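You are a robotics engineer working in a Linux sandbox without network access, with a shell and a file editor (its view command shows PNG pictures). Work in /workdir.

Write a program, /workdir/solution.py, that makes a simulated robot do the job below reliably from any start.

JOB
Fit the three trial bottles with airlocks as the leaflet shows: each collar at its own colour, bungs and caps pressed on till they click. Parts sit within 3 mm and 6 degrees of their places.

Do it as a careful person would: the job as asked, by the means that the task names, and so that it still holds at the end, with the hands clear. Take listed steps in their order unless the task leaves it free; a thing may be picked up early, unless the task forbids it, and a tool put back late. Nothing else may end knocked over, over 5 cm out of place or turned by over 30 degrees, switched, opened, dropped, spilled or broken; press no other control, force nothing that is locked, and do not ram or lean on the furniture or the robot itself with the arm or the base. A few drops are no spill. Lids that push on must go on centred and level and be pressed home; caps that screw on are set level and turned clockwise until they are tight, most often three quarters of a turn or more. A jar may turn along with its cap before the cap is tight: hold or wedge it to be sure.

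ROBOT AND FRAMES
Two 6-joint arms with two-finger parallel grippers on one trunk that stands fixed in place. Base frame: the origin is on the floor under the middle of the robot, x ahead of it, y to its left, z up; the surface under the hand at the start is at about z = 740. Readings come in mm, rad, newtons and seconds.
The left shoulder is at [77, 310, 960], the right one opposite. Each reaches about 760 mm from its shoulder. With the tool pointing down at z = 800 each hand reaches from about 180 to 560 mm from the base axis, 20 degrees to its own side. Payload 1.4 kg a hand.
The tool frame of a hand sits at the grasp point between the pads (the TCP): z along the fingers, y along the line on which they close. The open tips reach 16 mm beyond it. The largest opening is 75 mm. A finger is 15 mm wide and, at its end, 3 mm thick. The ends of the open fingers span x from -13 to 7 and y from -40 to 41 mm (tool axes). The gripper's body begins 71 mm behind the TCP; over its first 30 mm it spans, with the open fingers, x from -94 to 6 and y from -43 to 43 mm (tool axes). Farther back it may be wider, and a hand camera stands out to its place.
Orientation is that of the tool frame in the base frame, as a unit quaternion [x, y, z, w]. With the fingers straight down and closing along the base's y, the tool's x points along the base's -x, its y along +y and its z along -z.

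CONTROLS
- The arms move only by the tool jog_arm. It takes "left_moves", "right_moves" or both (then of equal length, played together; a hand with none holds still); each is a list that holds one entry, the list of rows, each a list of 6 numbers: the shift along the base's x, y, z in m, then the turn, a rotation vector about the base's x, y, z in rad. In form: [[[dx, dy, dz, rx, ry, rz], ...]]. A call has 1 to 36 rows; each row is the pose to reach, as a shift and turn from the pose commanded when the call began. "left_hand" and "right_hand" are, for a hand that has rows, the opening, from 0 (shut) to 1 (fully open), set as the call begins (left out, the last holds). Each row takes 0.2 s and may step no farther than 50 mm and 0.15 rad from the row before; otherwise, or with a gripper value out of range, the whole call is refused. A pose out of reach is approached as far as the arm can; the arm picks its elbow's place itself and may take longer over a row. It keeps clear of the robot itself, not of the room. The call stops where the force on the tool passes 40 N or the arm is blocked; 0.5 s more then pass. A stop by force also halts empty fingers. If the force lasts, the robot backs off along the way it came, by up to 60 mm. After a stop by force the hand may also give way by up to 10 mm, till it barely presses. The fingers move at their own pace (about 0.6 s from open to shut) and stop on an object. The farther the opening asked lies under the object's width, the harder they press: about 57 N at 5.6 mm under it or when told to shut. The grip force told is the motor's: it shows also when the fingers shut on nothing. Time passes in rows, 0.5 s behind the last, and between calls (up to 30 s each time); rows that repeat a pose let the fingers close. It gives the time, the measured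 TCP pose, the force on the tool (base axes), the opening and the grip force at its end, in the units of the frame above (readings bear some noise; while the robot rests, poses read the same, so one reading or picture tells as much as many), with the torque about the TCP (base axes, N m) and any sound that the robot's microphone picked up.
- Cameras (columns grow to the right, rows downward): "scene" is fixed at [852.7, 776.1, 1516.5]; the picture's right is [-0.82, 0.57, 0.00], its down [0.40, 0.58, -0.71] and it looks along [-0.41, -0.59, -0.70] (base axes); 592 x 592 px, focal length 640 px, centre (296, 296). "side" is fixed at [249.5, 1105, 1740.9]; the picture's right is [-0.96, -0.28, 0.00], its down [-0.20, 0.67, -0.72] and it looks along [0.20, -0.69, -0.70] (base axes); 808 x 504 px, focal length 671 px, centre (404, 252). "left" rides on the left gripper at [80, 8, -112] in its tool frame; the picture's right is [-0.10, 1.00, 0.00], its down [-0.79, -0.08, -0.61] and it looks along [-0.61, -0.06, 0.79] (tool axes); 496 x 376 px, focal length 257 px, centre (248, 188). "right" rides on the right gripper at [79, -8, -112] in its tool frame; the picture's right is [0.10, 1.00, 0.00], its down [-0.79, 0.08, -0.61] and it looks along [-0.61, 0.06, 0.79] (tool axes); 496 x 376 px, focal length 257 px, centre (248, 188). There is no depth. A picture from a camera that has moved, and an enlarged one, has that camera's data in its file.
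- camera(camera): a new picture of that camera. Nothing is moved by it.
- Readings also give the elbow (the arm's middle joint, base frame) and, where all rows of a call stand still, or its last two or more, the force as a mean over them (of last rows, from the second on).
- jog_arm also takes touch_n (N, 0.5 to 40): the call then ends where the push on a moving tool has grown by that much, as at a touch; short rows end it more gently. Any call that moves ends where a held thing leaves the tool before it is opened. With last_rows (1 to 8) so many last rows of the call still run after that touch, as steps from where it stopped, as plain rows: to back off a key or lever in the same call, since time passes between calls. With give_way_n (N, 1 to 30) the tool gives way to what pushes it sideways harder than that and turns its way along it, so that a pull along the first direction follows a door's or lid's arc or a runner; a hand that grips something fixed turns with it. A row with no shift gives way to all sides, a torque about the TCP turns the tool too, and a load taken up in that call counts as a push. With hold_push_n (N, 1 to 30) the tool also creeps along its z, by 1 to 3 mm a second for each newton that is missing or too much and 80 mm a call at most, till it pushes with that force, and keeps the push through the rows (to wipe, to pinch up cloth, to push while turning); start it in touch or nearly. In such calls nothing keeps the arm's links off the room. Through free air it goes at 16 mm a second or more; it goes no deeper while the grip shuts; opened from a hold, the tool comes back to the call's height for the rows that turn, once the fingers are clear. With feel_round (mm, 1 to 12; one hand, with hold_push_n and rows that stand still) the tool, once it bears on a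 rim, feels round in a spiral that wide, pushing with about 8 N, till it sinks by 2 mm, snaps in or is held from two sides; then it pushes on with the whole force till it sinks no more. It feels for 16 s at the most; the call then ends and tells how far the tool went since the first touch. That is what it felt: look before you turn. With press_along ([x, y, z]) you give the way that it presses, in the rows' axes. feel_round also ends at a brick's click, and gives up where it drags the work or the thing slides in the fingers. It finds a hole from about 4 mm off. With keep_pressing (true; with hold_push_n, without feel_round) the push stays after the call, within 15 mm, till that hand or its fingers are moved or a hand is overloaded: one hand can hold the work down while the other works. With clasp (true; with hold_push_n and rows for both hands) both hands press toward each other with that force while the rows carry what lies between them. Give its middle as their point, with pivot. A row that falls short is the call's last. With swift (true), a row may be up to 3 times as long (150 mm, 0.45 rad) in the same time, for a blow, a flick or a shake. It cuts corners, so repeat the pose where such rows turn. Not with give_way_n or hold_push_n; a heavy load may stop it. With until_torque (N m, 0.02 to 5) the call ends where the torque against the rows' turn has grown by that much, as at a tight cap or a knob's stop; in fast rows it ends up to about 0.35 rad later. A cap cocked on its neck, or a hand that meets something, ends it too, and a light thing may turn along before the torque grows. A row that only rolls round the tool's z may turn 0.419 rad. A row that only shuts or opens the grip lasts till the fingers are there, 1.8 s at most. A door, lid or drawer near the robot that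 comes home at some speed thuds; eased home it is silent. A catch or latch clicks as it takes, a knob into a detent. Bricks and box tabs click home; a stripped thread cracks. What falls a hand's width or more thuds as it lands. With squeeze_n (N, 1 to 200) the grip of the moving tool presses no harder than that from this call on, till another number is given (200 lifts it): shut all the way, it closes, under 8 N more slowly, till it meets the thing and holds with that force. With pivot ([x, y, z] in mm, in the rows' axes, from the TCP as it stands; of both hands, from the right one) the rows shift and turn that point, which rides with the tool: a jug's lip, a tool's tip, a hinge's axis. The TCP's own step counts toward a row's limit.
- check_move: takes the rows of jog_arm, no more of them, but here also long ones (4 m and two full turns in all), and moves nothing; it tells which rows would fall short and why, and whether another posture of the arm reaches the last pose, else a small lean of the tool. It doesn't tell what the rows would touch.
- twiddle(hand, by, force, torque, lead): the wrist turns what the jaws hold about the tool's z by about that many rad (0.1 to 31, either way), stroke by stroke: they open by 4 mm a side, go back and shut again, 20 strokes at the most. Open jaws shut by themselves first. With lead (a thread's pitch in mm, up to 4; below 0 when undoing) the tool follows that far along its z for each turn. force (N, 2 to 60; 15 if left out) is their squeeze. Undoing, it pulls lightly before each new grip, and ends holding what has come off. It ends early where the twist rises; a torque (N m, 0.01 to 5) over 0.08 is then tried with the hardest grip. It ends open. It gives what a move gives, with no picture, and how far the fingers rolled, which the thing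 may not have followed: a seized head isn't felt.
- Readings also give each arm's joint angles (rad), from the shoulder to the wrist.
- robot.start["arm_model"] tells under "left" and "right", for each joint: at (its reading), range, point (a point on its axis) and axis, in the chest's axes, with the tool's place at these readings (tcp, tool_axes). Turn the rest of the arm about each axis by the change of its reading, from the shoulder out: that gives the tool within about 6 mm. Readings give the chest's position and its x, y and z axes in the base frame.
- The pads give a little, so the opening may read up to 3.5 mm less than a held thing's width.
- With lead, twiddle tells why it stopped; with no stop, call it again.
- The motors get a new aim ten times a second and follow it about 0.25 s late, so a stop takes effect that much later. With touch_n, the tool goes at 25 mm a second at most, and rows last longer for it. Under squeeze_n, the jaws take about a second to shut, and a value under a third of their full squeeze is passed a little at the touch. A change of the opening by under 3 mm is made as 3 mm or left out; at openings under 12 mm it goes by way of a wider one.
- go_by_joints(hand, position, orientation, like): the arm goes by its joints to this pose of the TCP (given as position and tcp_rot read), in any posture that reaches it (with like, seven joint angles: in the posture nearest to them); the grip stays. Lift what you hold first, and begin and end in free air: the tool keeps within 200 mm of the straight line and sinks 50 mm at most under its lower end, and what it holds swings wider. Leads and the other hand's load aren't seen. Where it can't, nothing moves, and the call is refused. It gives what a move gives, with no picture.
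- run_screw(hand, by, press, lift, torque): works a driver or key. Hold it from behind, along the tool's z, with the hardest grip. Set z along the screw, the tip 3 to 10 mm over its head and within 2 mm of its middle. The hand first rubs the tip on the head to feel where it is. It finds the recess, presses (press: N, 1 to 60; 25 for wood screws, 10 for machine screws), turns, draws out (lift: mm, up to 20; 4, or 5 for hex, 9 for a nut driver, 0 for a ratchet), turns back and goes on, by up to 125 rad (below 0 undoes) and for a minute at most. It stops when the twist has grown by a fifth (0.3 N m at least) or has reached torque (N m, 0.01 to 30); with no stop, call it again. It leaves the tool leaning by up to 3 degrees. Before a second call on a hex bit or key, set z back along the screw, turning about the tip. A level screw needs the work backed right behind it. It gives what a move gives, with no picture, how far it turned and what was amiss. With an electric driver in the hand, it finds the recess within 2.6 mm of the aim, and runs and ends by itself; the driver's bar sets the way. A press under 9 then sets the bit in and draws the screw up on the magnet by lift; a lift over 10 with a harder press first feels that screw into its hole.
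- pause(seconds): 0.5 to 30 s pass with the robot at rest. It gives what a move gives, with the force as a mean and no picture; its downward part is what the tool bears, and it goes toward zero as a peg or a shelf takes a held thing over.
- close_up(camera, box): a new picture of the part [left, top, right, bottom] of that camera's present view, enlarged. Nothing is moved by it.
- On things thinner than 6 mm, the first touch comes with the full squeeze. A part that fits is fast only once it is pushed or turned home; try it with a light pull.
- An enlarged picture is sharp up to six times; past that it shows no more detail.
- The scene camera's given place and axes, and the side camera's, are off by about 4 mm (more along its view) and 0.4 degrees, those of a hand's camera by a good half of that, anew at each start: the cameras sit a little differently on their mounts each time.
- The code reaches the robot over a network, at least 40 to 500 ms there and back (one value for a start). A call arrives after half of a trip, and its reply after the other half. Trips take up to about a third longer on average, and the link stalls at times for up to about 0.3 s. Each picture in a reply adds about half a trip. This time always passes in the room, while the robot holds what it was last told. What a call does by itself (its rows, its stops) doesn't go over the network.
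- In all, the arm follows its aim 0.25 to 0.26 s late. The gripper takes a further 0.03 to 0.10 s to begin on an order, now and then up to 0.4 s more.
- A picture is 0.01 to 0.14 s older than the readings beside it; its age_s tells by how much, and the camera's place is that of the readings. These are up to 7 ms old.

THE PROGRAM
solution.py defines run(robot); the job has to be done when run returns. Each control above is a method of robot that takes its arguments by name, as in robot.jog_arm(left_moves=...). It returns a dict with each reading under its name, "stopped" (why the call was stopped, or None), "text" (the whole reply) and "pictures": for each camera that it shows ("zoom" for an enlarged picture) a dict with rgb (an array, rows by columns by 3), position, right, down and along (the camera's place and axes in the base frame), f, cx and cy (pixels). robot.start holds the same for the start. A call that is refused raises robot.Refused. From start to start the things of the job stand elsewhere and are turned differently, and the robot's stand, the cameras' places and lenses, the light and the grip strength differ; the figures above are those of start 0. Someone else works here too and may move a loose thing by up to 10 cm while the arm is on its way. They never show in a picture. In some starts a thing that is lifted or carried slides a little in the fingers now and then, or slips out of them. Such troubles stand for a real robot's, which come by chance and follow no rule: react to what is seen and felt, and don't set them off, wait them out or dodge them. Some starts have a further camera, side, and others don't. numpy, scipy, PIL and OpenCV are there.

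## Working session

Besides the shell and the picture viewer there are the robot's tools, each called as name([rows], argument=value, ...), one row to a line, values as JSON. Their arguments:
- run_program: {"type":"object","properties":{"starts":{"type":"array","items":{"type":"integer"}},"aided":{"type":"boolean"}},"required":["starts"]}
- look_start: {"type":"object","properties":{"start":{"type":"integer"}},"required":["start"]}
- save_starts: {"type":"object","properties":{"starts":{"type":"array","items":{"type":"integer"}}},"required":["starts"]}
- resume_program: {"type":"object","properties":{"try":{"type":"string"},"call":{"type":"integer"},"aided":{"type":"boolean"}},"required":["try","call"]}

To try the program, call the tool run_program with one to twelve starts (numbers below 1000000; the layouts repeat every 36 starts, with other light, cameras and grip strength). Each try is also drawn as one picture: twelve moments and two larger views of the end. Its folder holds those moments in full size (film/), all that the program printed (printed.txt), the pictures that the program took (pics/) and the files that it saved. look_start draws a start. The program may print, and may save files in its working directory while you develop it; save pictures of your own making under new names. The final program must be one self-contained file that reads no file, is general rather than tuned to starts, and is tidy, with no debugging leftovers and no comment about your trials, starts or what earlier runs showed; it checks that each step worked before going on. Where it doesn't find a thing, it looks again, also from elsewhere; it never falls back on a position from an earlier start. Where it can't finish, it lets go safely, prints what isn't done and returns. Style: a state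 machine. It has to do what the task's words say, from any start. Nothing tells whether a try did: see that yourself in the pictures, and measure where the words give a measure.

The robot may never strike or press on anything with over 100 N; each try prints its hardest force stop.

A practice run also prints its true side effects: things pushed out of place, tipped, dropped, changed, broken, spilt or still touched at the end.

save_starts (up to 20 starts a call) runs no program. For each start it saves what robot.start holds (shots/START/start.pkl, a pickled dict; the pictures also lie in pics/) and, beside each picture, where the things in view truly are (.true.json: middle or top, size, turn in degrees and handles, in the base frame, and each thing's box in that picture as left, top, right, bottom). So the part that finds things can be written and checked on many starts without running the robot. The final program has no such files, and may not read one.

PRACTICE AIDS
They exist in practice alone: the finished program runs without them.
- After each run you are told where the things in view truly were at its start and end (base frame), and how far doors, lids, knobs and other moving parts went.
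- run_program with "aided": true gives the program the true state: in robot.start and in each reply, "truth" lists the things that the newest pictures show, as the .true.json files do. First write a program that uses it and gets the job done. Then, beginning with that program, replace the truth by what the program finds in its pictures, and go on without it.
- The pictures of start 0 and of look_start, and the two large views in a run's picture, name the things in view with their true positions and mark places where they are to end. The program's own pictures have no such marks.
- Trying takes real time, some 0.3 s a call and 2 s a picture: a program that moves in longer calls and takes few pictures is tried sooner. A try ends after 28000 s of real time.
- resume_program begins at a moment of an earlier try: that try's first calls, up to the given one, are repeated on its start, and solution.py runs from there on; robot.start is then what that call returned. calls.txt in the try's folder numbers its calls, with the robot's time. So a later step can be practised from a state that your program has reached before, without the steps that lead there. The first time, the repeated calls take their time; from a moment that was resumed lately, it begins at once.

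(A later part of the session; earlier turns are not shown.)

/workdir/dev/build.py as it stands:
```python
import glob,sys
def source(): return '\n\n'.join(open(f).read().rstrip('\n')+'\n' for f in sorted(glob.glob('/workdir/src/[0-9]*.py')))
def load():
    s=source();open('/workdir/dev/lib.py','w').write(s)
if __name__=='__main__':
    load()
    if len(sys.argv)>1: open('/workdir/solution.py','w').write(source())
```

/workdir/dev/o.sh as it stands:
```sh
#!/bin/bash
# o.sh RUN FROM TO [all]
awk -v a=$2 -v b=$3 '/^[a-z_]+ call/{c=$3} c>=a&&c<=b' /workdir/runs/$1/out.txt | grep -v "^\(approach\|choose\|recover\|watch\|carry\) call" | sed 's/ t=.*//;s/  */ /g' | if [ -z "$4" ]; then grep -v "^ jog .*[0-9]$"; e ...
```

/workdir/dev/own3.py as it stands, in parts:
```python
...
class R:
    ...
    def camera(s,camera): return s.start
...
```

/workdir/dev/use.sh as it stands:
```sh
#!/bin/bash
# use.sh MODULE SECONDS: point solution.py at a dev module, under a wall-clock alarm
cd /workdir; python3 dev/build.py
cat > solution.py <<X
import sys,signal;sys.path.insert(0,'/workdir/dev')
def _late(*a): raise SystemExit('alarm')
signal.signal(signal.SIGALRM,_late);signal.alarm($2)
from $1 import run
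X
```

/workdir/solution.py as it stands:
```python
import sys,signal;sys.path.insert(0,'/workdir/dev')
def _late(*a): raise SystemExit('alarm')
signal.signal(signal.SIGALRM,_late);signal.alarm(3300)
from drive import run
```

run_program(starts=[9,12,21,25,31,8], aided=true)

```text
start 9: the program ran to its end; ended at 1484 s after 781 calls; force stops 0; side effects: none; picture: runs/031_start9/film.png
truly, at the start (base frame, mm): trial bottle stand middle [430.0, 143.0, 755.0], turned -80.0 degrees; amber bottle middle [700.0, 539.0, 765.0], turned 91.0 degrees; red collar middle [474.0, 474.0, 755.0], turned 2.0 degrees; airlock body middle [449.0, -107.0, 781.0], turned -176.0 degrees; airlock bell middle [661.0, -94.0, 750.0], turned 89.0 degrees; amber bottle middle [662.0, 454.0, 790.0], turned 140.0 degrees; yellow collar middle [536.0, 347.0, 755.0], turned -15.0 degrees; airlock body middle [507.0, -79.0, 766.0], turned -90.0 degrees; airlock bell middle [645.0, 19.0, 750.0], turned -31.0 degrees; amber bottle middle [711.0, 354.0, 783.0], turned 86.0 degrees; green collar middle [547.0, 540.0, 755.0], turned 73.0 degrees; airlock body middle [523.0, -173.0, 781.0], turned -1.0 degrees; airlock bell middle [649.0, -195.0, 753.0], turned -178.0 degrees; bung middle [421.0, 547.0, 762.0], turned 10.0 degrees; airlock cap middle [349.0, -33.0, 745.0], turned 140.0 degrees; bung middle [369.0, 423.0, 754.0], turned -58.0 degrees
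truly, at the end (base frame, mm): trial bottle stand middle [430.0, 143.0, 755.0], turned -80.0 degrees; amber bottle middle [433.0, 144.0, 800.0], turned 139.0 degrees; red collar middle [419.0, 228.0, 835.0], turned -4.0 degrees; airlock body middle [449.0, 60.0, 872.0], turned -169.0 degrees; airlock bell middle [432.0, 144.0, 882.0], turned 122.0 degrees; amber bottle middle [449.0, 60.0, 800.0], turned 87.0 degrees; yellow collar middle [433.0, 145.0, 835.0], turned -171.0 degrees; airlock body middle [419.0, 227.0, 872.0], turned 51.0 degrees; airlock bell middle [418.0, 227.0, 882.0], turned -112.0 degrees; amber bottle middle [418.0, 227.0, 800.0], turned 20.0 degrees; green collar middle [450.0, 60.0, 835.0], turned 7.0 degrees; airlock body middle [433.0, 144.0, 872.0], turned 38.0 degrees; airlock bell middle [448.0, 60.0, 882.0], turned -137.0 degrees; bung middle [449.0, 60.0, 850.0], turned -55.0 degrees; airlock cap middle [419.0, 227.0, 901.0], turned 178.0 degrees; bung middle [433.0, 144.0, 850.0], turned 166.0 degrees
Trying again: the bung sits badly in the grip.

start 12: the program ran to its end; ended at 1350 s after 653 calls; force stops 0; side effects: none; picture: runs/031_start12/film.png
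truly, at the start (base frame, mm): trial bottle stand middle [526.0, 257.0, 755.0], turned -136.0 degrees; amber bottle middle [620.0, 639.0, 800.0], turned -110.0 degrees; red collar middle [532.0, 563.0, 755.0], turned -174.0 degrees; airlock body middle [385.0, 69.0, 781.0], turned -137.0 degrees; airlock bell middle [555.0, 116.0, 750.0], turned 13.0 degrees; amber bottle middle [607.0, 544.0, 800.0], turned -90.0 degrees; yellow collar middle [509.0, 464.0, 755.0], turned 54.0 degrees; airlock body middle [708.0, -15.0, 756.0], turned 87.0 degrees; airlock bell middle [477.0, 106.0, 753.0], turned 179.0 degrees; amber bottle middle [591.0, 449.0, 800.0], turned -87.0 degrees; green collar middle [522.0, 624.0, 755.0], turned -90.0 degrees; airlock body middle [541.0, -34.0, 781.0], turned 7.0 degrees; airlock bell middle [359.0, -104.0, 753.0], turned -24.0 degrees; bung middle [387.0, 662.0, 752.0], turned 63.0 degrees; airlock cap middle [462.0, -12.0, 755.0], turned -167.0 degrees; bung middle [379.0, 528.0, 752.0], turned -152.0 degrees
truly, at the end (base frame, mm): trial bottle stand middle [526.0, 257.0, 755.0], turned -136.0 degrees; amber bottle middle [528.0, 255.0, 800.0], turned 167.0 degrees; red collar middle [591.0, 314.0, 835.0], turned 154.0 degrees; airlock body middle [468.0, 196.0, 872.0], turned -124.0 degrees; airlock bell middle [559.0, 114.0, 750.0], turned 0.0 degrees; amber bottle middle [590.0, 313.0, 800.0], turned -123.0 degrees; yellow collar middle [528.0, 255.0, 835.0], turned 21.0 degrees; airlock body middle [528.0, 255.0, 872.0], turned 124.0 degrees; airlock bell middle [527.0, 256.0, 882.0], turned -169.0 degrees; amber bottle middle [468.0, 196.0, 800.0], turned -119.0 degrees; green collar middle [468.0, 195.0, 835.0],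 turned -137.0 degrees; airlock body middle [590.0, 313.0, 872.0], turned 6.0 degrees; airlock bell middle [468.0, 196.0, 882.0], turned 18.0 degrees; bung middle [590.0, 313.0, 850.0], turned 43.0 degrees; airlock cap middle [462.0, -12.0, 755.0], turned -167.0 degrees; bung middle [468.0, 196.0, 850.0], turned 161.0 degrees
Trying again: the body is not in the grip.
Trying again: the body sits badly in the grip.
Trying again: the bell sits badly in the grip.
Trying again: the bell sits badly in the grip.
Trying again: the bell sits badly in the grip.
Trying again: the bell sits badly in the grip.
Trying again: the bell sits badly in the grip.
Trying again: the bell sits badly in the grip.
Trying again: the bell sits badly in the grip.
Trying again: the bell sits badly in the grip.
Trying again: the bell sits badly in the grip.
Trying again: the bell sits badly in the grip.
Trying again: the bell sits badly in the grip.
Trying again: the bell sits badly in the grip.
Not done: the bell at the red label.
Not done: the cap at the red label.
Not done: the cap at the yellow label.
Not done: the cap at the green label.

start 21: the program ran to its end; ended at 1324 s after 759 calls; force stops 0; side effects: none; picture: runs/031_start21/film.png
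truly, at the start (base frame, mm): trial bottle stand middle [519.0, 103.0, 755.0], turned 27.0 degrees; amber bottle middle [646.0, 487.0, 790.0], turned 109.0 degrees; red collar middle [490.0, 381.0, 755.0], turned 135.0 degrees; airlock body middle [707.0, -268.0, 755.0], turned 85.0 degrees; airlock bell middle [432.0, -198.0, 763.0], turned -23.0 degrees; amber bottle middle [560.0, 376.0, 800.0], turned -96.0 degrees; yellow collar middle [455.0, 273.0, 755.0], turned 18.0 degrees; airlock body middle [535.0, -239.0, 781.0], turned 164.0 degrees; airlock bell middle [540.0, -190.0, 763.0], turned -75.0 degrees; amber bottle middle [667.0, 376.0, 790.0], turned 78.0 degrees; green collar middle [483.0, 464.0, 755.0], turned -96.0 degrees; airlock body middle [626.0, -102.0, 781.0], turned 121.0 degrees; airlock bell middle [661.0, -201.0, 753.0], turned 92.0 degrees; bung middle [378.0, 534.0, 754.0], turned 95.0 degrees; airlock cap middle [379.0, -82.0, 754.0], turned 47.0 degrees; bung middle [415.0, 401.0, 762.0], turned 139.0 degrees
truly, at the end (base frame, mm): trial bottle stand middle [519.0, 103.0, 755.0], turned 27.0 degrees; amber bottle middle [593.0, 145.0, 800.0], turned 75.0 degrees; red collar middle [443.0, 68.0, 835.0], turned 77.0 degrees; airlock body middle [593.0, 144.0, 872.0], turned 74.0 degrees; airlock bell middle [442.0, 66.0, 882.0], turned 4.0 degrees; amber bottle middle [442.0, 67.0, 800.0], turned -145.0 degrees; yellow collar middle [520.0, 106.0, 835.0], turned 0.0 degrees; airlock body middle [519.0, 106.0, 872.0], turned -154.0 degrees; airlock bell middle [519.0, 105.0, 882.0], turned -34.0 degrees; amber bottle middle [519.0, 106.0, 800.0], turned 15.0 degrees; green collar middle [593.0, 145.0, 835.0], turned -123.0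 degrees; airlock body middle [442.0, 67.0, 872.0], turned 163.0 degrees; airlock bell middle [592.0, 143.0, 882.0], turned 152.0 degrees; bung middle [593.0, 145.0, 850.0], turned -14.0 degrees; airlock cap middle [442.0, 67.0, 901.0], turned 160.0 degrees; bung middle [442.0, 67.0, 850.0], turned 91.0 degrees

start 25: the program ran to its end; ended at 820 s after 520 calls; force stops 0; side effects: trial bottle1 broken; picture: runs/031_start25/film.png
truly, at the start (base frame, mm): trial bottle stand middle [528.0, 249.0, 755.0], turned -178.0 degrees; amber bottle middle [572.0, 554.0, 800.0], turned -94.0 degrees; red collar middle [525.0, 455.0, 755.0], turned -169.0 degrees; airlock body middle [444.0, -156.0, 781.0], turned 103.0 degrees; airlock bell middle [539.0, -173.0, 763.0], turned -56.0 degrees; amber bottle middle [665.0, 531.0, 790.0], turned 178.0 degrees; yellow collar middle [450.0, 436.0, 755.0], turned 84.0 degrees; airlock body middle [666.0, -99.0, 771.0], turned -15.0 degrees; airlock bell middle [651.0, -40.0, 753.0], turned 10.0 degrees; amber bottle middle [687.0, 377.0, 765.0], turned 90.0 degrees; green collar middle [487.0, 558.0, 755.0], turned -94.0 degrees; airlock body middle [659.0, 18.0, 756.0], turned 90.0 degrees; airlock bell middle [376.0, 55.0, 753.0], turned 100.0 degrees; bung middle [348.0, 565.0, 754.0], turned -52.0 degrees; airlock cap middle [343.0, -8.0, 745.0], turned 133.0 degrees; bung middle [411.0, 499.0, 762.0], turned -65.0 degrees
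truly, at the end (base frame, mm): trial bottle stand middle [528.0, 249.0, 755.0], turned -178.0 degrees; amber bottle middle [444.0, 242.0, 800.0], turned -139.0 degrees; red collar middle [524.0, 455.0, 755.0], turned -169.0 degrees; airlock body middle [444.0, -156.0, 781.0], turned 103.0 degrees; airlock bell middle [539.0, -173.0, 763.0], turned -56.0 degrees; amber bottle middle [-8738.0, 2267.0, -59955.0], turned -137.0 degrees; yellow collar middle [450.0, 436.0, 755.0], turned 84.0 degrees; airlock body middle [666.0, -99.0, 771.0], turned -15.0 degrees; airlock bell middle [651.0, -40.0, 753.0], turned 10.0 degrees; amber bottle middle [529.0, 244.0, 800.0], turned 137.0 degrees; green collar middle [487.0, 558.0, 755.0], turned -94.0 degrees; airlock body middle [659.0, 18.0, 756.0], turned 90.0 degrees; airlock bell middle [376.0, 55.0, 753.0], turned 100.0 degrees; bung middle [348.0, 565.0, 754.0], turned -52.0 degrees; airlock cap middle [343.0, -8.0, 745.0], turned 133.0 degrees; bung middle [410.0, 499.0, 762.0], turned -65.0 degrees
Trying again: the bottle could not be lifted.
Trying again: the bottle slipped out of the grip.
Trying again: no bottle is in reach.
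Trying again: no bottle is in reach.
Trying again: no bottle is in reach.
Trying again: no bottle is in reach.
Trying again: no bottle is in reach.
Trying again: no bottle is in reach.
Trying again: no bottle is in reach.
Trying again: no bottle is in reach.
Trying again: no bottle is in reach.
Not done: the bottle at the red label.
Not done: the red collar at the red label.
Not done: the yellow collar at the yellow label.
Not done: the green collar at the green label.
Not done: the bung at the red label.
Not done: the bung at the yellow label.
Not done: the bung at the green label.
Not done: the body at the red label.
Not done: the body at the yellow label.
Not done: the body at the green label.
Not done: the bell at the red label.
Not done: the bell at the yellow label.
Not done: the bell at the green label.
Not done: the cap at the red label.
Not done: the cap at the yellow label.
Not done: the cap at the green label.

start 31: the program ran to its end; ended at 2341 s after 1277 calls; force stops 1, the hardest at 43 N; side effects: trial cap1 on the floor; picture: runs/031_start31/film.png
truly, at the start (base frame, mm): trial bottle stand middle [527.0, 59.0, 755.0], turned -159.0 degrees; amber bottle middle [569.0, 489.0, 800.0], turned 21.0 degrees; red collar middle [472.0, 400.0, 755.0], turned -90.0 degrees; airlock body middle [674.0, -208.0, 781.0], turned -163.0 degrees; airlock bell middle [451.0, -44.0, 750.0], turned -164.0 degrees; amber bottle middle [547.0, 345.0, 800.0], turned 13.0 degrees; yellow collar middle [471.0, 320.0, 755.0], turned -90.0 degrees; airlock body middle [719.0, -127.0, 755.0], turned -88.0 degrees; airlock bell middle [551.0, -283.0, 763.0], turned -112.0 degrees; amber bottle middle [679.0, 312.0, 782.0], turned -27.0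 degrees; green collar middle [485.0, 469.0, 755.0], turned -76.0 degrees; airlock body middle [412.0, -235.0, 771.0], turned 120.0 degrees; airlock bell middle [566.0, -74.0, 763.0], turned 43.0 degrees; bung middle [333.0, 512.0, 754.0], turned -26.0 degrees; airlock cap middle [506.0, -117.0, 755.0], turned 128.0 degrees; bung middle [353.0, 342.0, 762.0], turned -53.0 degrees
truly, at the end (base frame, mm): trial bottle stand middle [527.0, 59.0, 755.0], turned -159.0 degrees; amber bottle middle [525.0, 255.0, 765.0], turned 76.0 degrees; red collar middle [609.0, 84.0, 835.0], turned -132.0 degrees; airlock body middle [451.0, 25.0, 872.0], turned -146.0 degrees; airlock bell middle [609.0, 83.0, 882.0], turned 135.0 degrees; amber bottle middle [451.0, 25.0, 800.0], turned -26.0 degrees; yellow collar middle [490.0, 263.0, 764.0], turned -104.0 degrees; airlock body middle [609.0, 84.0, 872.0], turned 171.0 degrees; airlock bell middle [450.0, 24.0, 882.0], turned -78.0 degrees; amber bottle middle [609.0, 84.0, 800.0], turned -96.0 degrees; green collar middle [452.0, 26.0, 835.0], turned -116.0 degrees; airlock body middle [453.0, 272.0, 765.0], turned 62.0 degrees; airlock bell middle [365.0, 227.0, 750.0], turned -86.0 degrees; bung middle [609.0, 84.0, 850.0], turned 24.0 degrees; airlock cap middle [429.0, 429.0, 755.0], turned -170.0 degrees; bung middle [451.0, 25.0, 850.0], turned -124.0 degrees
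Trying again: the bung sits badly in the grip.
Trying again: the body slipped out of the grip.
Trying again: the body can't be gripped.
Trying again: the body can't be gripped.
Trying again: the hand was stopped before the body.
Trying again: the body is not where it was.
Trying again: the cap did not click.
Trying again: the cap is not in its seat.
Trying again: the body for the cap is not where it was.
Trying again: the body for the cap is not where it was.
Trying again: the body for the cap is not where it was.
Trying again: the body for the cap is not where it was.
Trying again: the body for the cap is not where it was.
Trying again: regripping gets no further.
Trying again: the body for the cap is not where it was.
Not done: the cap at the red label.
Not done: the cap at the yellow label.

start 8: the program ran to its end; ended at 1642 s after 813 calls; force stops 0; side effects: none; picture: runs/031_start8/film.png
truly, at the start (base frame, mm): trial bottle stand middle [430.0, 192.0, 755.0], turned 145.0 degrees; amber bottle middle [721.0, 587.0, 765.0], turned 107.0 degrees; red collar middle [480.0, 490.0, 755.0], turned -152.0 degrees; airlock body middle [583.0, -115.0, 785.0], turned -138.0 degrees; airlock bell middle [649.0, -92.0, 750.0], turned 101.0 degrees; amber bottle middle [691.0, 481.0, 766.0], turned 99.0 degrees; yellow collar middle [494.0, 362.0, 755.0], turned -91.0 degrees; airlock body middle [509.0, -143.0, 781.0], turned 156.0 degrees; airlock bell middle [433.0, -172.0, 763.0], turned 67.0 degrees; amber bottle middle [684.0, 329.0, 791.0], turned -162.0 degrees; green collar middle [553.0, 527.0, 755.0], turned -59.0 degrees; airlock body middle [459.0, -241.0, 771.0], turned 159.0 degrees; airlock bell middle [416.0,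 11.0, 753.0], turned 175.0 degrees; bung middle [416.0, 519.0, 762.0], turned -91.0 degrees; airlock cap middle [428.0, -45.0, 755.0], turned -90.0 degrees; bung middle [395.0, 442.0, 762.0], turned -43.0 degrees
truly, at the end (base frame, mm): trial bottle stand middle [430.0, 192.0, 755.0], turned 145.0 degrees; amber bottle middle [427.0, 189.0, 800.0], turned 180.0 degrees; red collar middle [496.0, 139.0, 835.0], turned 154.0 degrees; airlock body middle [496.0, 139.0, 872.0], turned -81.0 degrees; airlock bell middle [496.0, 139.0, 882.0], turned 105.0 degrees; amber bottle middle [496.0, 139.0, 800.0], turned -166.0 degrees; yellow collar middle [426.0, 190.0, 835.0], turned 174.0 degrees; airlock body middle [426.0, 189.0, 872.0], turned 173.0 degrees; airlock bell middle [425.0, 189.0, 882.0], turned 106.0 degrees; amber bottle middle [358.0, 238.0, 800.0], turned 111.0 degrees; green collar middle [358.0, 238.0, 835.0], turned -110.0 degrees; airlock body middle [358.0, 238.0, 872.0], turned -161.0 degrees; airlock bell middle [357.0, 237.0, 882.0], turned -161.0 degrees; bung middle [358.0, 238.0, 850.0], turned -141.0 degrees; airlock cap middle [426.0, 189.0, 901.0], turned -65.0 degrees; bung middle [496.0, 139.0, 850.0], turned -95.0 degrees
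Trying again: the bottle is not where it was.
Trying again: the bottle is not where it was.
```

```bash
cd /workdir/dev; ./o.sh 031_start25 75 215 | grep -v "fit .* stand" | head -60
```

```text
 route bottle [570.4 561.3 800.1] t0 left cost 3.0 slant 35 tilt 35 back 105 trim [0. 0. 0.] -> ('bottle', 'green')
 fit 81 v2 bottle m0.54/1788 d [-1. 1. 2.4 0.2 -0.7 0.8]
 route bottle [570.4 561.3 800.1] t0 left cost 3.4 slant 35 tilt 35 back 105 trim [ 1. -1. -2.4] -> ('bottle', 'green')
pick call 81
 regard 86 bottle d [0. 0. 0. 0. 0. 0.]
align call 88
 regard 90 bottle d [ 2.9 -0. 3.7 -0.1 0.6 0.1]
insert call 93
release call 99
check call 101
 route bottle [662.5 536.7 790. ] t0 left cost 4.8 slant 45 tilt 44 back 103 trim [0. 0. 0.] -> ('bottle', 'red')
 fit 107 v2 bottle m0.51/1792 d [-0.8 2.5 3.9 -0.1 -0.6 9.5]
 route bottle [662.5 536.7 790. ] t0 left cost 5.1 slant 45 tilt 45 back 103 trim [ 0.8 -2.5 -3.9] -> ('bottle', 'red')
pick call 107
 jog 112 l [664.4 538. 837.7] lag [-1.7 -1.3 2. ] F [ 2. 0.8 -4. ] w 36.0 0.2 stopped in row 7 (left hand): the held thing left the tool; the commanded pose is now the measured one
## Trying again: the bottle could not be lifted.
set_aside call 112
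## Trying again: the bottle slipped out of the grip.
search call 114
 found 6 bottle [603 544 776] t89 0.20
survey call 122
 found 30 bottle [682 383 766] t90 0.48; red collar [522 458 756] t0 0.58; yellow collar [447 439 756] t0 0.58; green collar [483 561 756] t0 0.56; bung [406 502 763] t0 0.53; bell [ 536 -16
 route bottle [682.4 382.8 766. ] t90 left cost 27.7 slant 126 tilt 37 back 98 trim [0. 0. 0.] -> [ 0.7 -0.7 0. 423.6 128.9 765.9]
 jog 161 l [ 202.1 519.7 1046.3] lag [-2. -1.6 -3.7] F [-0.8 -1.7 -3.6] w 63.1 0.0 heard: crash
 fit 164 v2 bottle m0.46/1399 d [ 3.2 2.2 1.3 -8.4 -0.3 -0. ]
 route bottle [682.4 382.8 766. ] t89 left cost 28.2 slant 127 tilt 38 back 99 trim [-3.2 -2.2 -1.2] -> [ 0.7 -0.7 0. 423.6 128.9 765.9]
pick call 164
 regard 171 bottle d [-0.6 -0.4 -2.9 0.4 -0.4 0.6]
put_down call 173
 route bottle [423.6 128.9 765.9] t90 right cost 17.3 slant 78 tilt 19 back 67 trim [0. 0. 0.] -> ('bottle', 'yellow')
 fit 182 v2 bottle m0.50/685 d [ 5.4 2. -0.6 0.9 0.9 0.4]
 fit 185 v1 bottle m0.57/445 d [ 0.7 -1.2 0. -1.5 7.3 1.9]
 fit 189 v2 bottle m0.45/914 d [ 0.8 2.1 -0.6 -3.4 -3.6 -1.1]
 route bottle [423.6 128.9 766. ] t90 right cost 19.7 slant 78 tilt 32 back 67 trim [-6.9 -2.9 1.3] -> ('bottle', 'yellow')
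pick call 189
 regard 194 bottle d [-2.5 0.1 3. 0.2 -2. -1.2]
align call 196
 regard 201 bottle d [ 1.9 -0.8 -2.8 0.2 5. -1.4]
insert call 201
 regard 207 bottle d [ 1.7 -0.8 -2.7 0.3 0.8 -1.2]
release call 207
check call 209
## Trying again: no bottle is in reach.
survey call 211
 found 31 red collar [518 464 756] t0 0.62; yellow collar [444 444 756] t0 0.64; green collar [481 568 756] t0 0.66; bung [402 509 763] t1 0.56; bell [ 536 -168 763] t0 0.67; bell [646 -34 7
```

View /workdir/runs/031_start25/film.png

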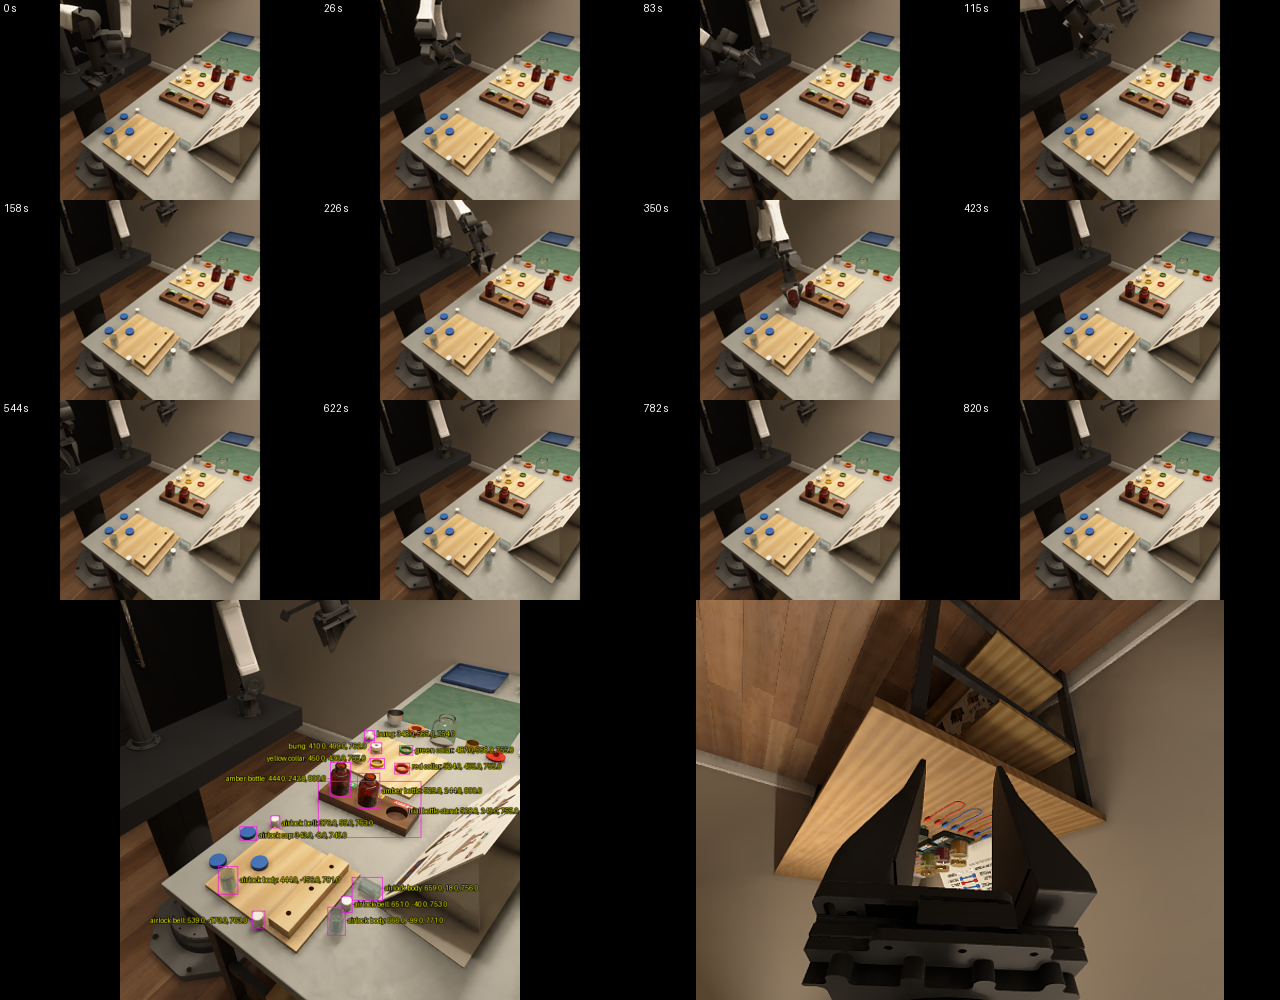

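```bash
cd /workdir; cat > dev/trace.py <<'X'
import numpy as np
def run(robot):
    last=None
    for i in range(26):
        r=robot.camera(camera='scene')
        T=[t for t in r['truth'] if 'bottle' in t['name'] and 'stand' not in t['name']]
        print(r.get('clock'),[(np.round(t['centre']).astype(int).tolist(),t.get('tilt')) for t in T if t['centre'][1]>420 or t['centre'][0]<400 or 400<t['centre'][0]<660 and t['centre'][2]<790])
        robot.pause(seconds=0.5 if i<6 else 5)
X
mv dev/trace.py dev/trace1.py; dev/use.sh trace1 300; sed -n '108,116p' runs/031_start25/calls.txt | cut -c1-150; grep -h "left the tool" runs/0[23]*/out.txt /dev/null -H | cut -c1-110
```

```text
108 232.6 s jog_arm
109 233.6 s jog_arm
110 237.3 s jog_arm
111 238.1 s jog_arm
112 240.1 s jog_arm
113 242.4 s jog_arm
114 244.8 s jog_arm
115 248.3 s jog_arm
116 248.4 s close_up
runs/029_start5/out.txt:    jog 455 r [ 360.  -338.8  836.1] lag [-0.4 -1.  -0.9] F [-1.  -0.8 -0.1] w 0.0 0.1
runs/030_start9/out.txt:    jog 163 l [679.5 534.1 815.1] lag [-0.3 -0.9 -0.9] F [-11.2  -5.3   0.2] w 0.0 0.0
runs/031_start25/out.txt:    jog 112 l [664.4 538.  837.7] lag [-1.7 -1.3  2. ] F [ 2.   0.8 -4. ] w 36.0 0.2 
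runs/031_start31/out.txt:    jog 428 r [ 701.6 -121.2  799.5] lag [-2.4 -0.6 18.1] F [ 1.4  0.7 -0.7] w 0.0 46
```

resume_program(try="runs/031_start25", call=112, aided=true)

```text
start 25: the program ran to its end; ended at 360 s after 52 calls; force stops 0; side effects: trial bottle1 is still touched; picture: runs/032_start25/film.png
truly, at the start (base frame, mm): trial bottle stand middle [528.0, 249.0, 755.0], turned -178.0 degrees; amber bottle middle [572.0, 554.0, 800.0], turned -94.0 degrees; red collar middle [525.0, 455.0, 755.0], turned -169.0 degrees; airlock body middle [444.0, -156.0, 781.0], turned 103.0 degrees; airlock bell middle [539.0, -173.0, 763.0], turned -56.0 degrees; amber bottle middle [665.0, 531.0, 790.0], turned 178.0 degrees; yellow collar middle [450.0, 436.0, 755.0], turned 84.0 degrees; airlock body middle [666.0, -99.0, 771.0], turned -15.0 degrees; airlock bell middle [651.0, -40.0, 753.0], turned 10.0 degrees; amber bottle middle [687.0, 377.0, 765.0], turned 90.0 degrees; green collar middle [487.0, 558.0, 755.0], turned -94.0 degrees; airlock body middle [659.0, 18.0, 756.0], turned 90.0 degrees; airlock bell middle [376.0, 55.0, 753.0], turned 100.0 degrees; bung middle [348.0, 565.0, 754.0], turned -52.0 degrees; airlock cap middle [343.0, -8.0, 745.0], turned 133.0 degrees; bung middle [411.0, 499.0, 762.0], turned -65.0 degrees
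truly, at the end (base frame, mm): trial bottle stand middle [528.0, 249.0, 755.0], turned -178.0 degrees; amber bottle middle [444.0, 242.0, 800.0], turned -139.0 degrees; red collar middle [525.0, 455.0, 755.0], turned -170.0 degrees; airlock body middle [444.0, -156.0, 781.0], turned 103.0 degrees; airlock bell middle [539.0, -173.0, 763.0], turned -56.0 degrees; amber bottle middle [658.0, 529.0, 790.0], turned -175.0 degrees; yellow collar middle [450.0, 436.0, 755.0], turned 84.0 degrees; airlock body middle [666.0, -99.0, 771.0], turned -15.0 degrees; airlock bell middle [651.0, -40.0, 753.0], turned 10.0 degrees; amber bottle middle [687.0, 377.0, 765.0], turned 90.0 degrees; green collar middle [487.0, 558.0, 755.0], turned -94.0 degrees; airlock body middle [659.0, 18.0, 756.0], turned 90.0 degrees; airlock bell middle [376.0, 55.0, 753.0], turned 100.0 degrees; bung middle [348.0, 565.0, 754.0], turned -52.0 degrees; airlock cap middle [343.0, -8.0, 745.0], turned 133.0 degrees; bung middle [411.0, 499.0, 762.0], turned -65.0 degrees
None [([663, 531, 790], 0)]
None [([659, 530, 792], 0)]
None [([658, 529, 792], 0)]
None [([658, 529, 791], 0)]
None [([658, 529, 791], 0)]
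None [([658, 529, 791], 0)]
None [([658, 529, 791], 0)]
None [([658, 529, 790], 0)]
None [([658, 529, 790], 0)]
None [([658, 529, 790], 0)]
None [([658, 529, 790], 0)]
None [([658, 529, 790], 0)]
None [([658, 529, 790], 0)]
None [([658, 529, 790], 0)]
None [([658, 529, 790], 0)]
None [([658, 529, 790], 0)]
None [([658, 529, 790], 0)]
None [([658, 529, 790], 0)]
None [([658, 529, 790], 0)]
None [([658, 529, 790], 1)]
None [([658, 529, 790], 1)]
None [([658, 529, 790], 1)]
None [([658, 529, 790], 1)]
None [([658, 529, 790], 1)]
None [([658, 529, 790], 1)]
None [([658, 529, 790], 1)]
```

```bash
cd /workdir; ls; wc -l src/*; cat dev/use.sh; cat dev/o.sh; cat tmp/cfg.json
```

```text
dev
pics
runs
shots
solution.py
src
start0
tmp
    21 src/00_head.py
   326 src/10_geometry.py
   132 src/20_shapes.py
   281 src/30_vision.py
   300 src/40_robot.py
   312 src/50_finding.py
    84 src/55_bench.py
    93 src/60_planning.py
   250 src/65_grasping.py
   181 src/70_rig.py
   131 src/75_looking.py
   349 src/80_job.py
  2460 total
#!/bin/bash
# use.sh MODULE SECONDS: point solution.py at a dev module, under a wall-clock alarm
cd /workdir; python3 dev/build.py
cat > solution.py <<X
import sys,signal;sys.path.insert(0,'/workdir/dev')
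def _late(*a): raise SystemExit('alarm')
signal.signal(signal.SIGALRM,_late);signal.alarm($2)
from $1 import run
X
#!/bin/bash
# o.sh RUN FROM TO [all]
awk -v a=$2 -v b=$3 '/^[a-z_]+ call/{c=$3} c>=a&&c<=b' /workdir/runs/$1/out.txt | grep -v "^\(approach\|choose\|recover\|watch\|carry\) call" | sed 's/ t=.*//;s/  */ /g' | if [ -z "$4" ]; then grep -v "^ jog .*[0-9]$"; else cat; fi | cut -c1-190
{"verbose":["insert","press"]}
```

```bash
cd /workdir; cat src/80_job.py
```

```text
# ---------------------------------------------------------------------------------------------
# The job, as a state machine
# ---------------------------------------------------------------------------------------------

MOST_STEPS, MOST_HITCHES, MOST_RESTS, FAIR_COST = 1200, 9, 4, 25
PRESS_FORCES = (12, 20, 28, 36, 45, 55)


class Job:
    """Each state is a method that does one step, checks it, and returns the next state.

    A step that fails raises a Hitch, which leads to `recover`. Hitches and rests are counted
    from the last part that was fitted.
    """

    def __init__(self, robot):
        self.bench = Bench()
        self.rig = Rig(robot, self.bench)
        self.troubles = (Hitch, robot.Refused, ValueError, cv2.error)
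        self.router = self.route = self.arm = self.job = self.rest = self.seat = self.lost = None
        self.calibrated, self.mending, self.failed = False, False, []
        self.hitches = self.rests = self.tries = self.above = 0

    def run(self):
        state = self.calibrate
        for _ in range(MOST_STEPS):
            state = self.step(state)
            if state is None:
                return
        self.finish()

    def step(self, state):
        try:
            return state()
        except self.troubles as trouble:
            print(f"Trying again: {trouble}.")
            if isinstance(trouble, Lost):
                self.lost = trouble.part
            elif self.route is not None and not self.mending:
                self.failed.append(self.route)
            self.hitches, self.mending = self.hitches + 1, True
            return self.recover if self.hitches < MOST_HITCHES + 3 else self.finish

    def calibrate(self):
        rig = self.rig
        for arm in rig.arms:
            rig.park(arm)
        rig.pin_stand()
        rig.calibrate_scene()
        for arm in rig.arms:
            rig.calibrate(arm)
            rig.park(arm)
        offset = shift(np.mean([arm.errors[6:9] for arm in rig.arms], axis=0))
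        self.bench.trunk = [thing.at(offset @ thing.pose) for thing in TRUNK]
        self.calibrated = True
        return self.survey

    def survey(self):
        """Look over the whole table; after the first time, from other places."""
        rig, bench = self.rig, self.bench
        anew = bench.furniture is not UNSURVEYED
        for arm in rig.arms:
            rig.park(arm)
        views = rig.overview() + rig.sweep(rig.arms[0], anew) + rig.sweep(rig.arms[1], anew)
        if anew:
            bench.follow_stand(views)
        else:
            bench.furniture = find_furniture(views, bench.stand)
        hints, bench.loose = bench.loose, []
        bench.take_in(find_parts([kind for kind, _ in bench.unfitted()], views, bench.things(), bench.bounds(), hints))
        return self.choose

    def choose(self):
        """Decide which part is moved next, by which arm, and where to."""
        for arm in self.rig.arms:
            arm.trim = np.zeros(3)
        self.route, self.mending = None, False
        kinds = dict.fromkeys(kind for kind, _ in self.bench.due())
        if not kinds:
            return self.finish
        things = [thing for thing in self.bench.loose if thing.kind in kinds]
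        if not things:
            raise Hitch(f"no {' or '.join(kinds)} was found")
        for thorough in (False, True):
            routers = {kind: Router(self.rig.arms, self.bench, kind, self.failed, thorough) for kind in kinds}
            route = min((routers[thing.kind].route(thing) for thing in things), key=lambda route: route.cost)
            if route.cost < FAIR_COST:
                break
        if not np.isfinite(route.cost):
            raise Hitch(f"no {' or '.join(kinds)} is in reach")
        self.route, self.router = route, routers[route.thing.kind]
        return self.approach

    def approach(self):
        """Bring the hand before the part, and look again till the grip is settled."""
        rig, loose = self.rig, self.bench.loose
        for look in range(5):
            route = self.route
            arm = self.arm = route.arm
            arm.grip(route.width + 2 * FINGER_ROOM)
            rig.bring(arm, route.tool @ shift(-route.back * UP))
            thing = loose[loose.index(route.thing)] = sight_loose(rig, arm, route.thing, 1 + 0.08 * self.hitches)
            better = self.router.route(thing, keep=arm)
            if not np.isfinite(better.cost):
                raise Hitch(f"the {thing.kind} can't be gripped")
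            self.route, ready = better, arm.solve(better.tool @ shift(-better.back * UP))[0]
            same = better.arm is arm and abs(better.width - route.width) < 2
            if same and travel(arm.joints, ready) < 25 + 15 * look:
                return self.pick
        raise Lost(thing, "would not stay in place")

    def pick(self):
        arm, route, thing = self.arm, self.route, self.route.thing
        before = route.tool @ shift((34 - route.back) * UP)
        if not (arm.settle(before, 1.5) and arm.glide(route.tool, 7, touching=True)):
            raise Hitch(f"the hand was stopped before the {thing.kind}")
        if arm.short_of(route.tool) @ route.tool[:3, 2] > 4:
            raise Hitch(f"the fingers did not get round the {thing.kind}")
        arm.grip(0, PARTS[thing.kind].squeeze)
        if not 0.6 * route.width < arm.width < route.width + 3:
            arm.grip(route.width + 2 * FINGER_ROOM)
            self.failed.append(route)
            raise Lost(thing, "is not in the grip")
        arm.held, arm.held_width = pinched(thing.at(inverse(arm.pose()) @ thing.pose)), arm.width
        self.bench.loose.remove(thing)
        self.job, self.rest, self.tries, arm.snaps = route.job, route.rest, 0, 0
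        if not arm.glide(shift(LIFT * UP) @ arm.pose()):
            raise Hitch(f"the {thing.kind} could not be lifted")
        return self.carry

    def carry(self):
        """See how the part sits in the fingers, and take it to above its seat or rest."""
        arm, rig = self.arm, self.rig
        arm.trim = np.zeros(3)
        view = rig.shoot(arm, arm.load().corners, 10) or rig.shoot(arm)
        view.doubt = 0.05
        regard(arm, view)
        grip, part = held_grip(arm), PARTS[arm.held.kind]
        if self.job is None:
            found, height = reach(arm, self.rest, grip, self.bench.obstacles(), RELEASE_ROOM, LIFT), LIFT - 14
        else:
            found, height = reach_seat(arm, self.bench, self.job, grip, -2), part.depth - part.drop + HOVER
        if not np.isfinite(found.costs[0]):
            raise Hitch(f"the {arm.held.kind} sits badly in the grip")
        rig.bring(arm, shift((height + 14) * UP) @ found.tools[0])
        arm.descend(shift(height * UP) @ found.tools[0])
        if self.job is None:
            self.rest = found.tools[0] @ arm.held.pose
            return self.put_down
        return self.watch if part.fine else self.align

    def watch(self):
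        """Bring the free hand's camera to bear on the gap between the part and its base."""
        load = self.arm.load()
        foot = apply(load.pose, -load.shape.height / 2 * UP)
        self.rig.watch(self.arm, np.vstack([circle_points(foot - down * UP, 19, 12)[0] for down in (0, 16, 45)]))
        return self.align

    def gauge(self):
        """Look how far the held part's foot is beside and above its seat, and how much it leans."""
        self.seat = sight_base(self.rig, self.arm, self.job)
        part, foot = inverse(self.seat) @ self.arm.load().pose, -self.arm.held.shape.height / 2 * UP
        off = apply(part, foot) - foot
        return norm(off[:2]), off[2], angle_between(part[:3, 2], UP)

    def goal(self, height):
        """The tool's pose that holds the part straight over its seat, as last seen."""
        seat, load = self.seat @ shift(height * UP), self.arm.load()
        seated = nudge(load.pose, np.r_[seat[:3, 3] - load.place, np.cross(load.axis, seat[:3, 2])])
        return seated @ inverse(self.arm.held.pose)

    def align(self):
        """Bring the part to just over its seat, by sight."""
        arm, part = self.arm, PARTS[self.arm.held.kind]
        for look in range(9):
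            beside, self.above, lean = self.gauge()
            lenience = 1 + 0.12 * look
            if beside < part.aim * lenience and lean < 2.2 * DEG * lenience and 1 < self.above - part.depth < 18:
                return self.insert
            gain = 0.75 if look and beside < 3 else 1
            arm.descend(nudge(arm.pose(), gain * twist_between(arm.pose(), self.goal(part.depth + 7))))
        raise Hitch(f"the {self.arm.held.kind} could not be aimed at its seat")

    def insert(self):
        """Lower the part into its seat, stage by stage; if it is held up, lift it and aim again."""
        arm, part = self.arm, PARTS[self.arm.held.kind]
        for _ in range(4):
            end = max(part.drop + 1.5 * part.clicks, min(self.above, part.depth + 2) - 11)
            way = self.above - end
            arm.creep(-way * self.seat[:3, 2])
            beside, self.above, lean = self.gauge()
            if beside > 3.5 or lean > 9 * DEG:
                break
            if self.above < part.drop + part.near:
                return self.release
            if self.above - end > 4.5:
                break
        self.tries += 1
        arm.creep((part.depth + 14 - self.above) * UP, 7)
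        if self.tries > 3:
            raise Hitch(f"the {arm.held.kind} would not go in")
        arm.descend(self.goal(part.depth + 9))
        return self.align if self.rig.watcher else self.watch

    def let_go(self):
        """Open the fingers a little, and back off from the part."""
        arm, grip = self.arm, held_grip(self.arm)
        arm.grip(max(grip.widths[0], self.route.width) + 2 * RELEASE_ROOM)
        arm.glide(arm.pose() @ shift(-grip.backs[0] * UP))

    def release(self):
        self.bench.mark_fitted(*self.job)
        self.tries = 0
        self.let_go()
        return self.press if PARTS[self.job[0]].clicks and not self.arm.snaps else self.check

    def seated(self, beside, above, lean):
        """The let-go part as the hand sees it, and its offset from its seat, if that is within these bounds.

        If the other hand's camera agrees that it is not, the part counts as loose again.
        """
        bench, job = self.bench, self.job
        for look in range(2):
            if look:
                self.rig.watch(self.arm, bench.fitted[job].corners)
            seen, seat = sight_seated(self.rig, self.arm, job)
            off, there = inverse(seat) @ seen.thing.pose, merit(seen) > PARTS[job[0]].there
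            if there and norm(off[:2, 3]) < beside and abs(off[2, 3]) < above and off[2, 2] > np.cos(lean):
                return seen.thing, off[:3, 3]
        part = bench.fitted.pop(job).at(bench.seat(*job) @ off)
        if not there:
            raise Lost(part, "is not in its seat")
        bench.loose.append(part)
        raise Hitch(f"the {part.kind} sits askew")

    def press(self):
        """Press a bung or cap home with the finger tips, straight down, till it clicks."""
        bench, part, options = self.bench, self.bench.fitted[self.job], []
        presses = presses_for(part.shape)
        for arm in self.rig.arms:
            found = reach(arm, part.pose, presses, [thing for thing in bench.obstacles() if thing is not part], 0, 20,
                          near=arm.joints if arm is self.arm else None)
            costs = found.costs + presses.costs + (3 - 6 * self.tries) * (arm is not self.arm)
            options.append((costs.min(), arm, inverse(part.pose) @ found.tools[costs.argmin()]))
        cost, arm, touch = min(options, key=lambda option: option[0])
        self.tries += 1
        if not np.isfinite(cost):
            raise Hitch(f"the {part.kind} can't be pressed")
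        self.arm = arm
        self.rig.bring(arm, shift(32 * UP) @ part.pose @ touch)
        arm.grip(PRESS_OPENING)
        seen, _ = self.seated(3.5, 7, 8 * DEG)
        tool = shift(seen.place - part.place) @ part.pose @ touch
        arm.settle(shift(8 * UP) @ tool, 1.5)
        arm.glide(shift(-UP) @ tool, 4, touching=True)
        arm.snaps = 0
        for aim in [arm.leaning_aim(fingertip(tool), -force * UP) for force in PRESS_FORCES]:
            if not arm.jog(arm.timed([arm.aim, aim], 8) + [aim]) or arm.snaps:
                break
        arm.glide(shift(32 * UP) @ tool, 8)
        if not arm.snaps:
            raise Hitch(f"the {part.kind} did not click")
        return self.check

    def check(self):
        """Go on if the part has clicked home, or else is seen to sit as it should."""
        if not PARTS[self.job[0]].clicks:
            _, off = self.seated(3, 3, 6 * DEG)
            if self.job[0].endswith("collar"):
                self.bench.fitted[self.job].pose = self.bench.seat(*self.job) @ shift(off * [1, 1, 0])
        self.job, self.failed, self.hitches, self.rests = None, [], 0, 0
        return self.choose

    def put_down(self):
        arm, tool = self.arm, self.rest @ inverse(self.arm.held.pose)
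        arm.glide(shift(8 * UP) @ tool, 8)
        arm.glide(shift(-2 * UP) @ tool, 3, touching=True)
        self.bench.loose.append(arm.held.at(self.rest))
        self.let_go()
        self.rests += 1
        if self.rests > MOST_RESTS:
            self.rests = 0
            raise Hitch("regripping gets no further")
        return self.recover if self.mending else self.choose

    def recover(self):
        """Get clear after a hitch, and look for what may have moved."""
        if self.arm is not None and self.arm.held is not None:
            return self.set_aside
        for arm in self.rig.arms:
            self.rig.withdraw(arm)
        if self.job in self.bench.fitted and PARTS[self.job[0]].clicks and self.tries < 3:
            return self.press
        if self.job in self.bench.fitted:
            self.bench.unsure.append(self.job)
        self.job = None
        if self.hitches >= MOST_HITCHES:
            return self.finish
        if not self.calibrated:
            return self.calibrate
        if self.lost is not None:
            return self.search
        return self.survey if self.hitches > 1 or self.route is None else self.choose

    def set_aside(self):
        """Choose a place to put the held part down at."""
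        arm, bench, part = self.arm, self.bench, PARTS[self.arm.held.kind]
        self.rig.withdraw(arm)
        sites = list(rest_sites(bench, arm.held, part.rests + part.tilts * (self.hitches > 1)))
        sites += [(self.route.thing.pose, 5.0)] * int(self.route.thing.place[2] < TABLE_TOP + 70)
        costs = [reach(arm, site, held_grip(arm), bench.obstacles(), RELEASE_ROOM, LIFT).costs[0] + cost
                 for site, cost in sites]
        self.job, self.rest = None, sites[np.argmin(costs)][0]
        return self.carry

    def search(self):
        """Look for the lost part round where it was last."""
        rig, bench, thing, self.lost = self.rig, self.bench, self.lost, None
        x, y, _ = thing.place
        area = grid((x - 125, x + 125), (y - 125, y + 125), [TABLE_TOP + 25])
        rig.face(self.arm, area, (300, 360, 420, 500), anew=self.hitches > 1)
        bench.loose = [other for other in bench.loose if other is not thing]
        views = [rig.shoot(self.arm, (area + corner) / 2, 25) for corner in area] + [rig.shoot(self.arm)]
        rig.park(self.arm)
        views = [view for view in views + [rig.shoot(rig.scene, area, 20)] if view is not None]
        found = find_parts([thing.kind], views, bench.things(), (area[0, :2] - 25, area[-1, :2] + 25), [thing])
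        bench.take_in(found)
        sure = found and found[0].score > PARTS[thing.kind].sure
        return self.choose if sure and self.hitches % 3 else self.survey

    def finish(self):
        """Put down what is still held, clear the hands, and tell what is not done."""
        for arm in self.rig.arms:
            try:
                if arm.held is not None:
                    self.rig.lower(arm)
                    self.let_go()
                self.rig.withdraw(arm)
                self.rig.park(arm)
            except self.troubles as trouble:
                print(f"The {arm.name} arm could not be parked: {trouble}.")
        for kind, colour in self.bench.unfitted():
            print(f"Not done: the {kind} at the {colour} label.")
        for kind, colour in self.bench.unsure:
            print(f"Not known to be home: the {kind} at the {colour} label.")


def run(robot):
    Job(robot).run()
```

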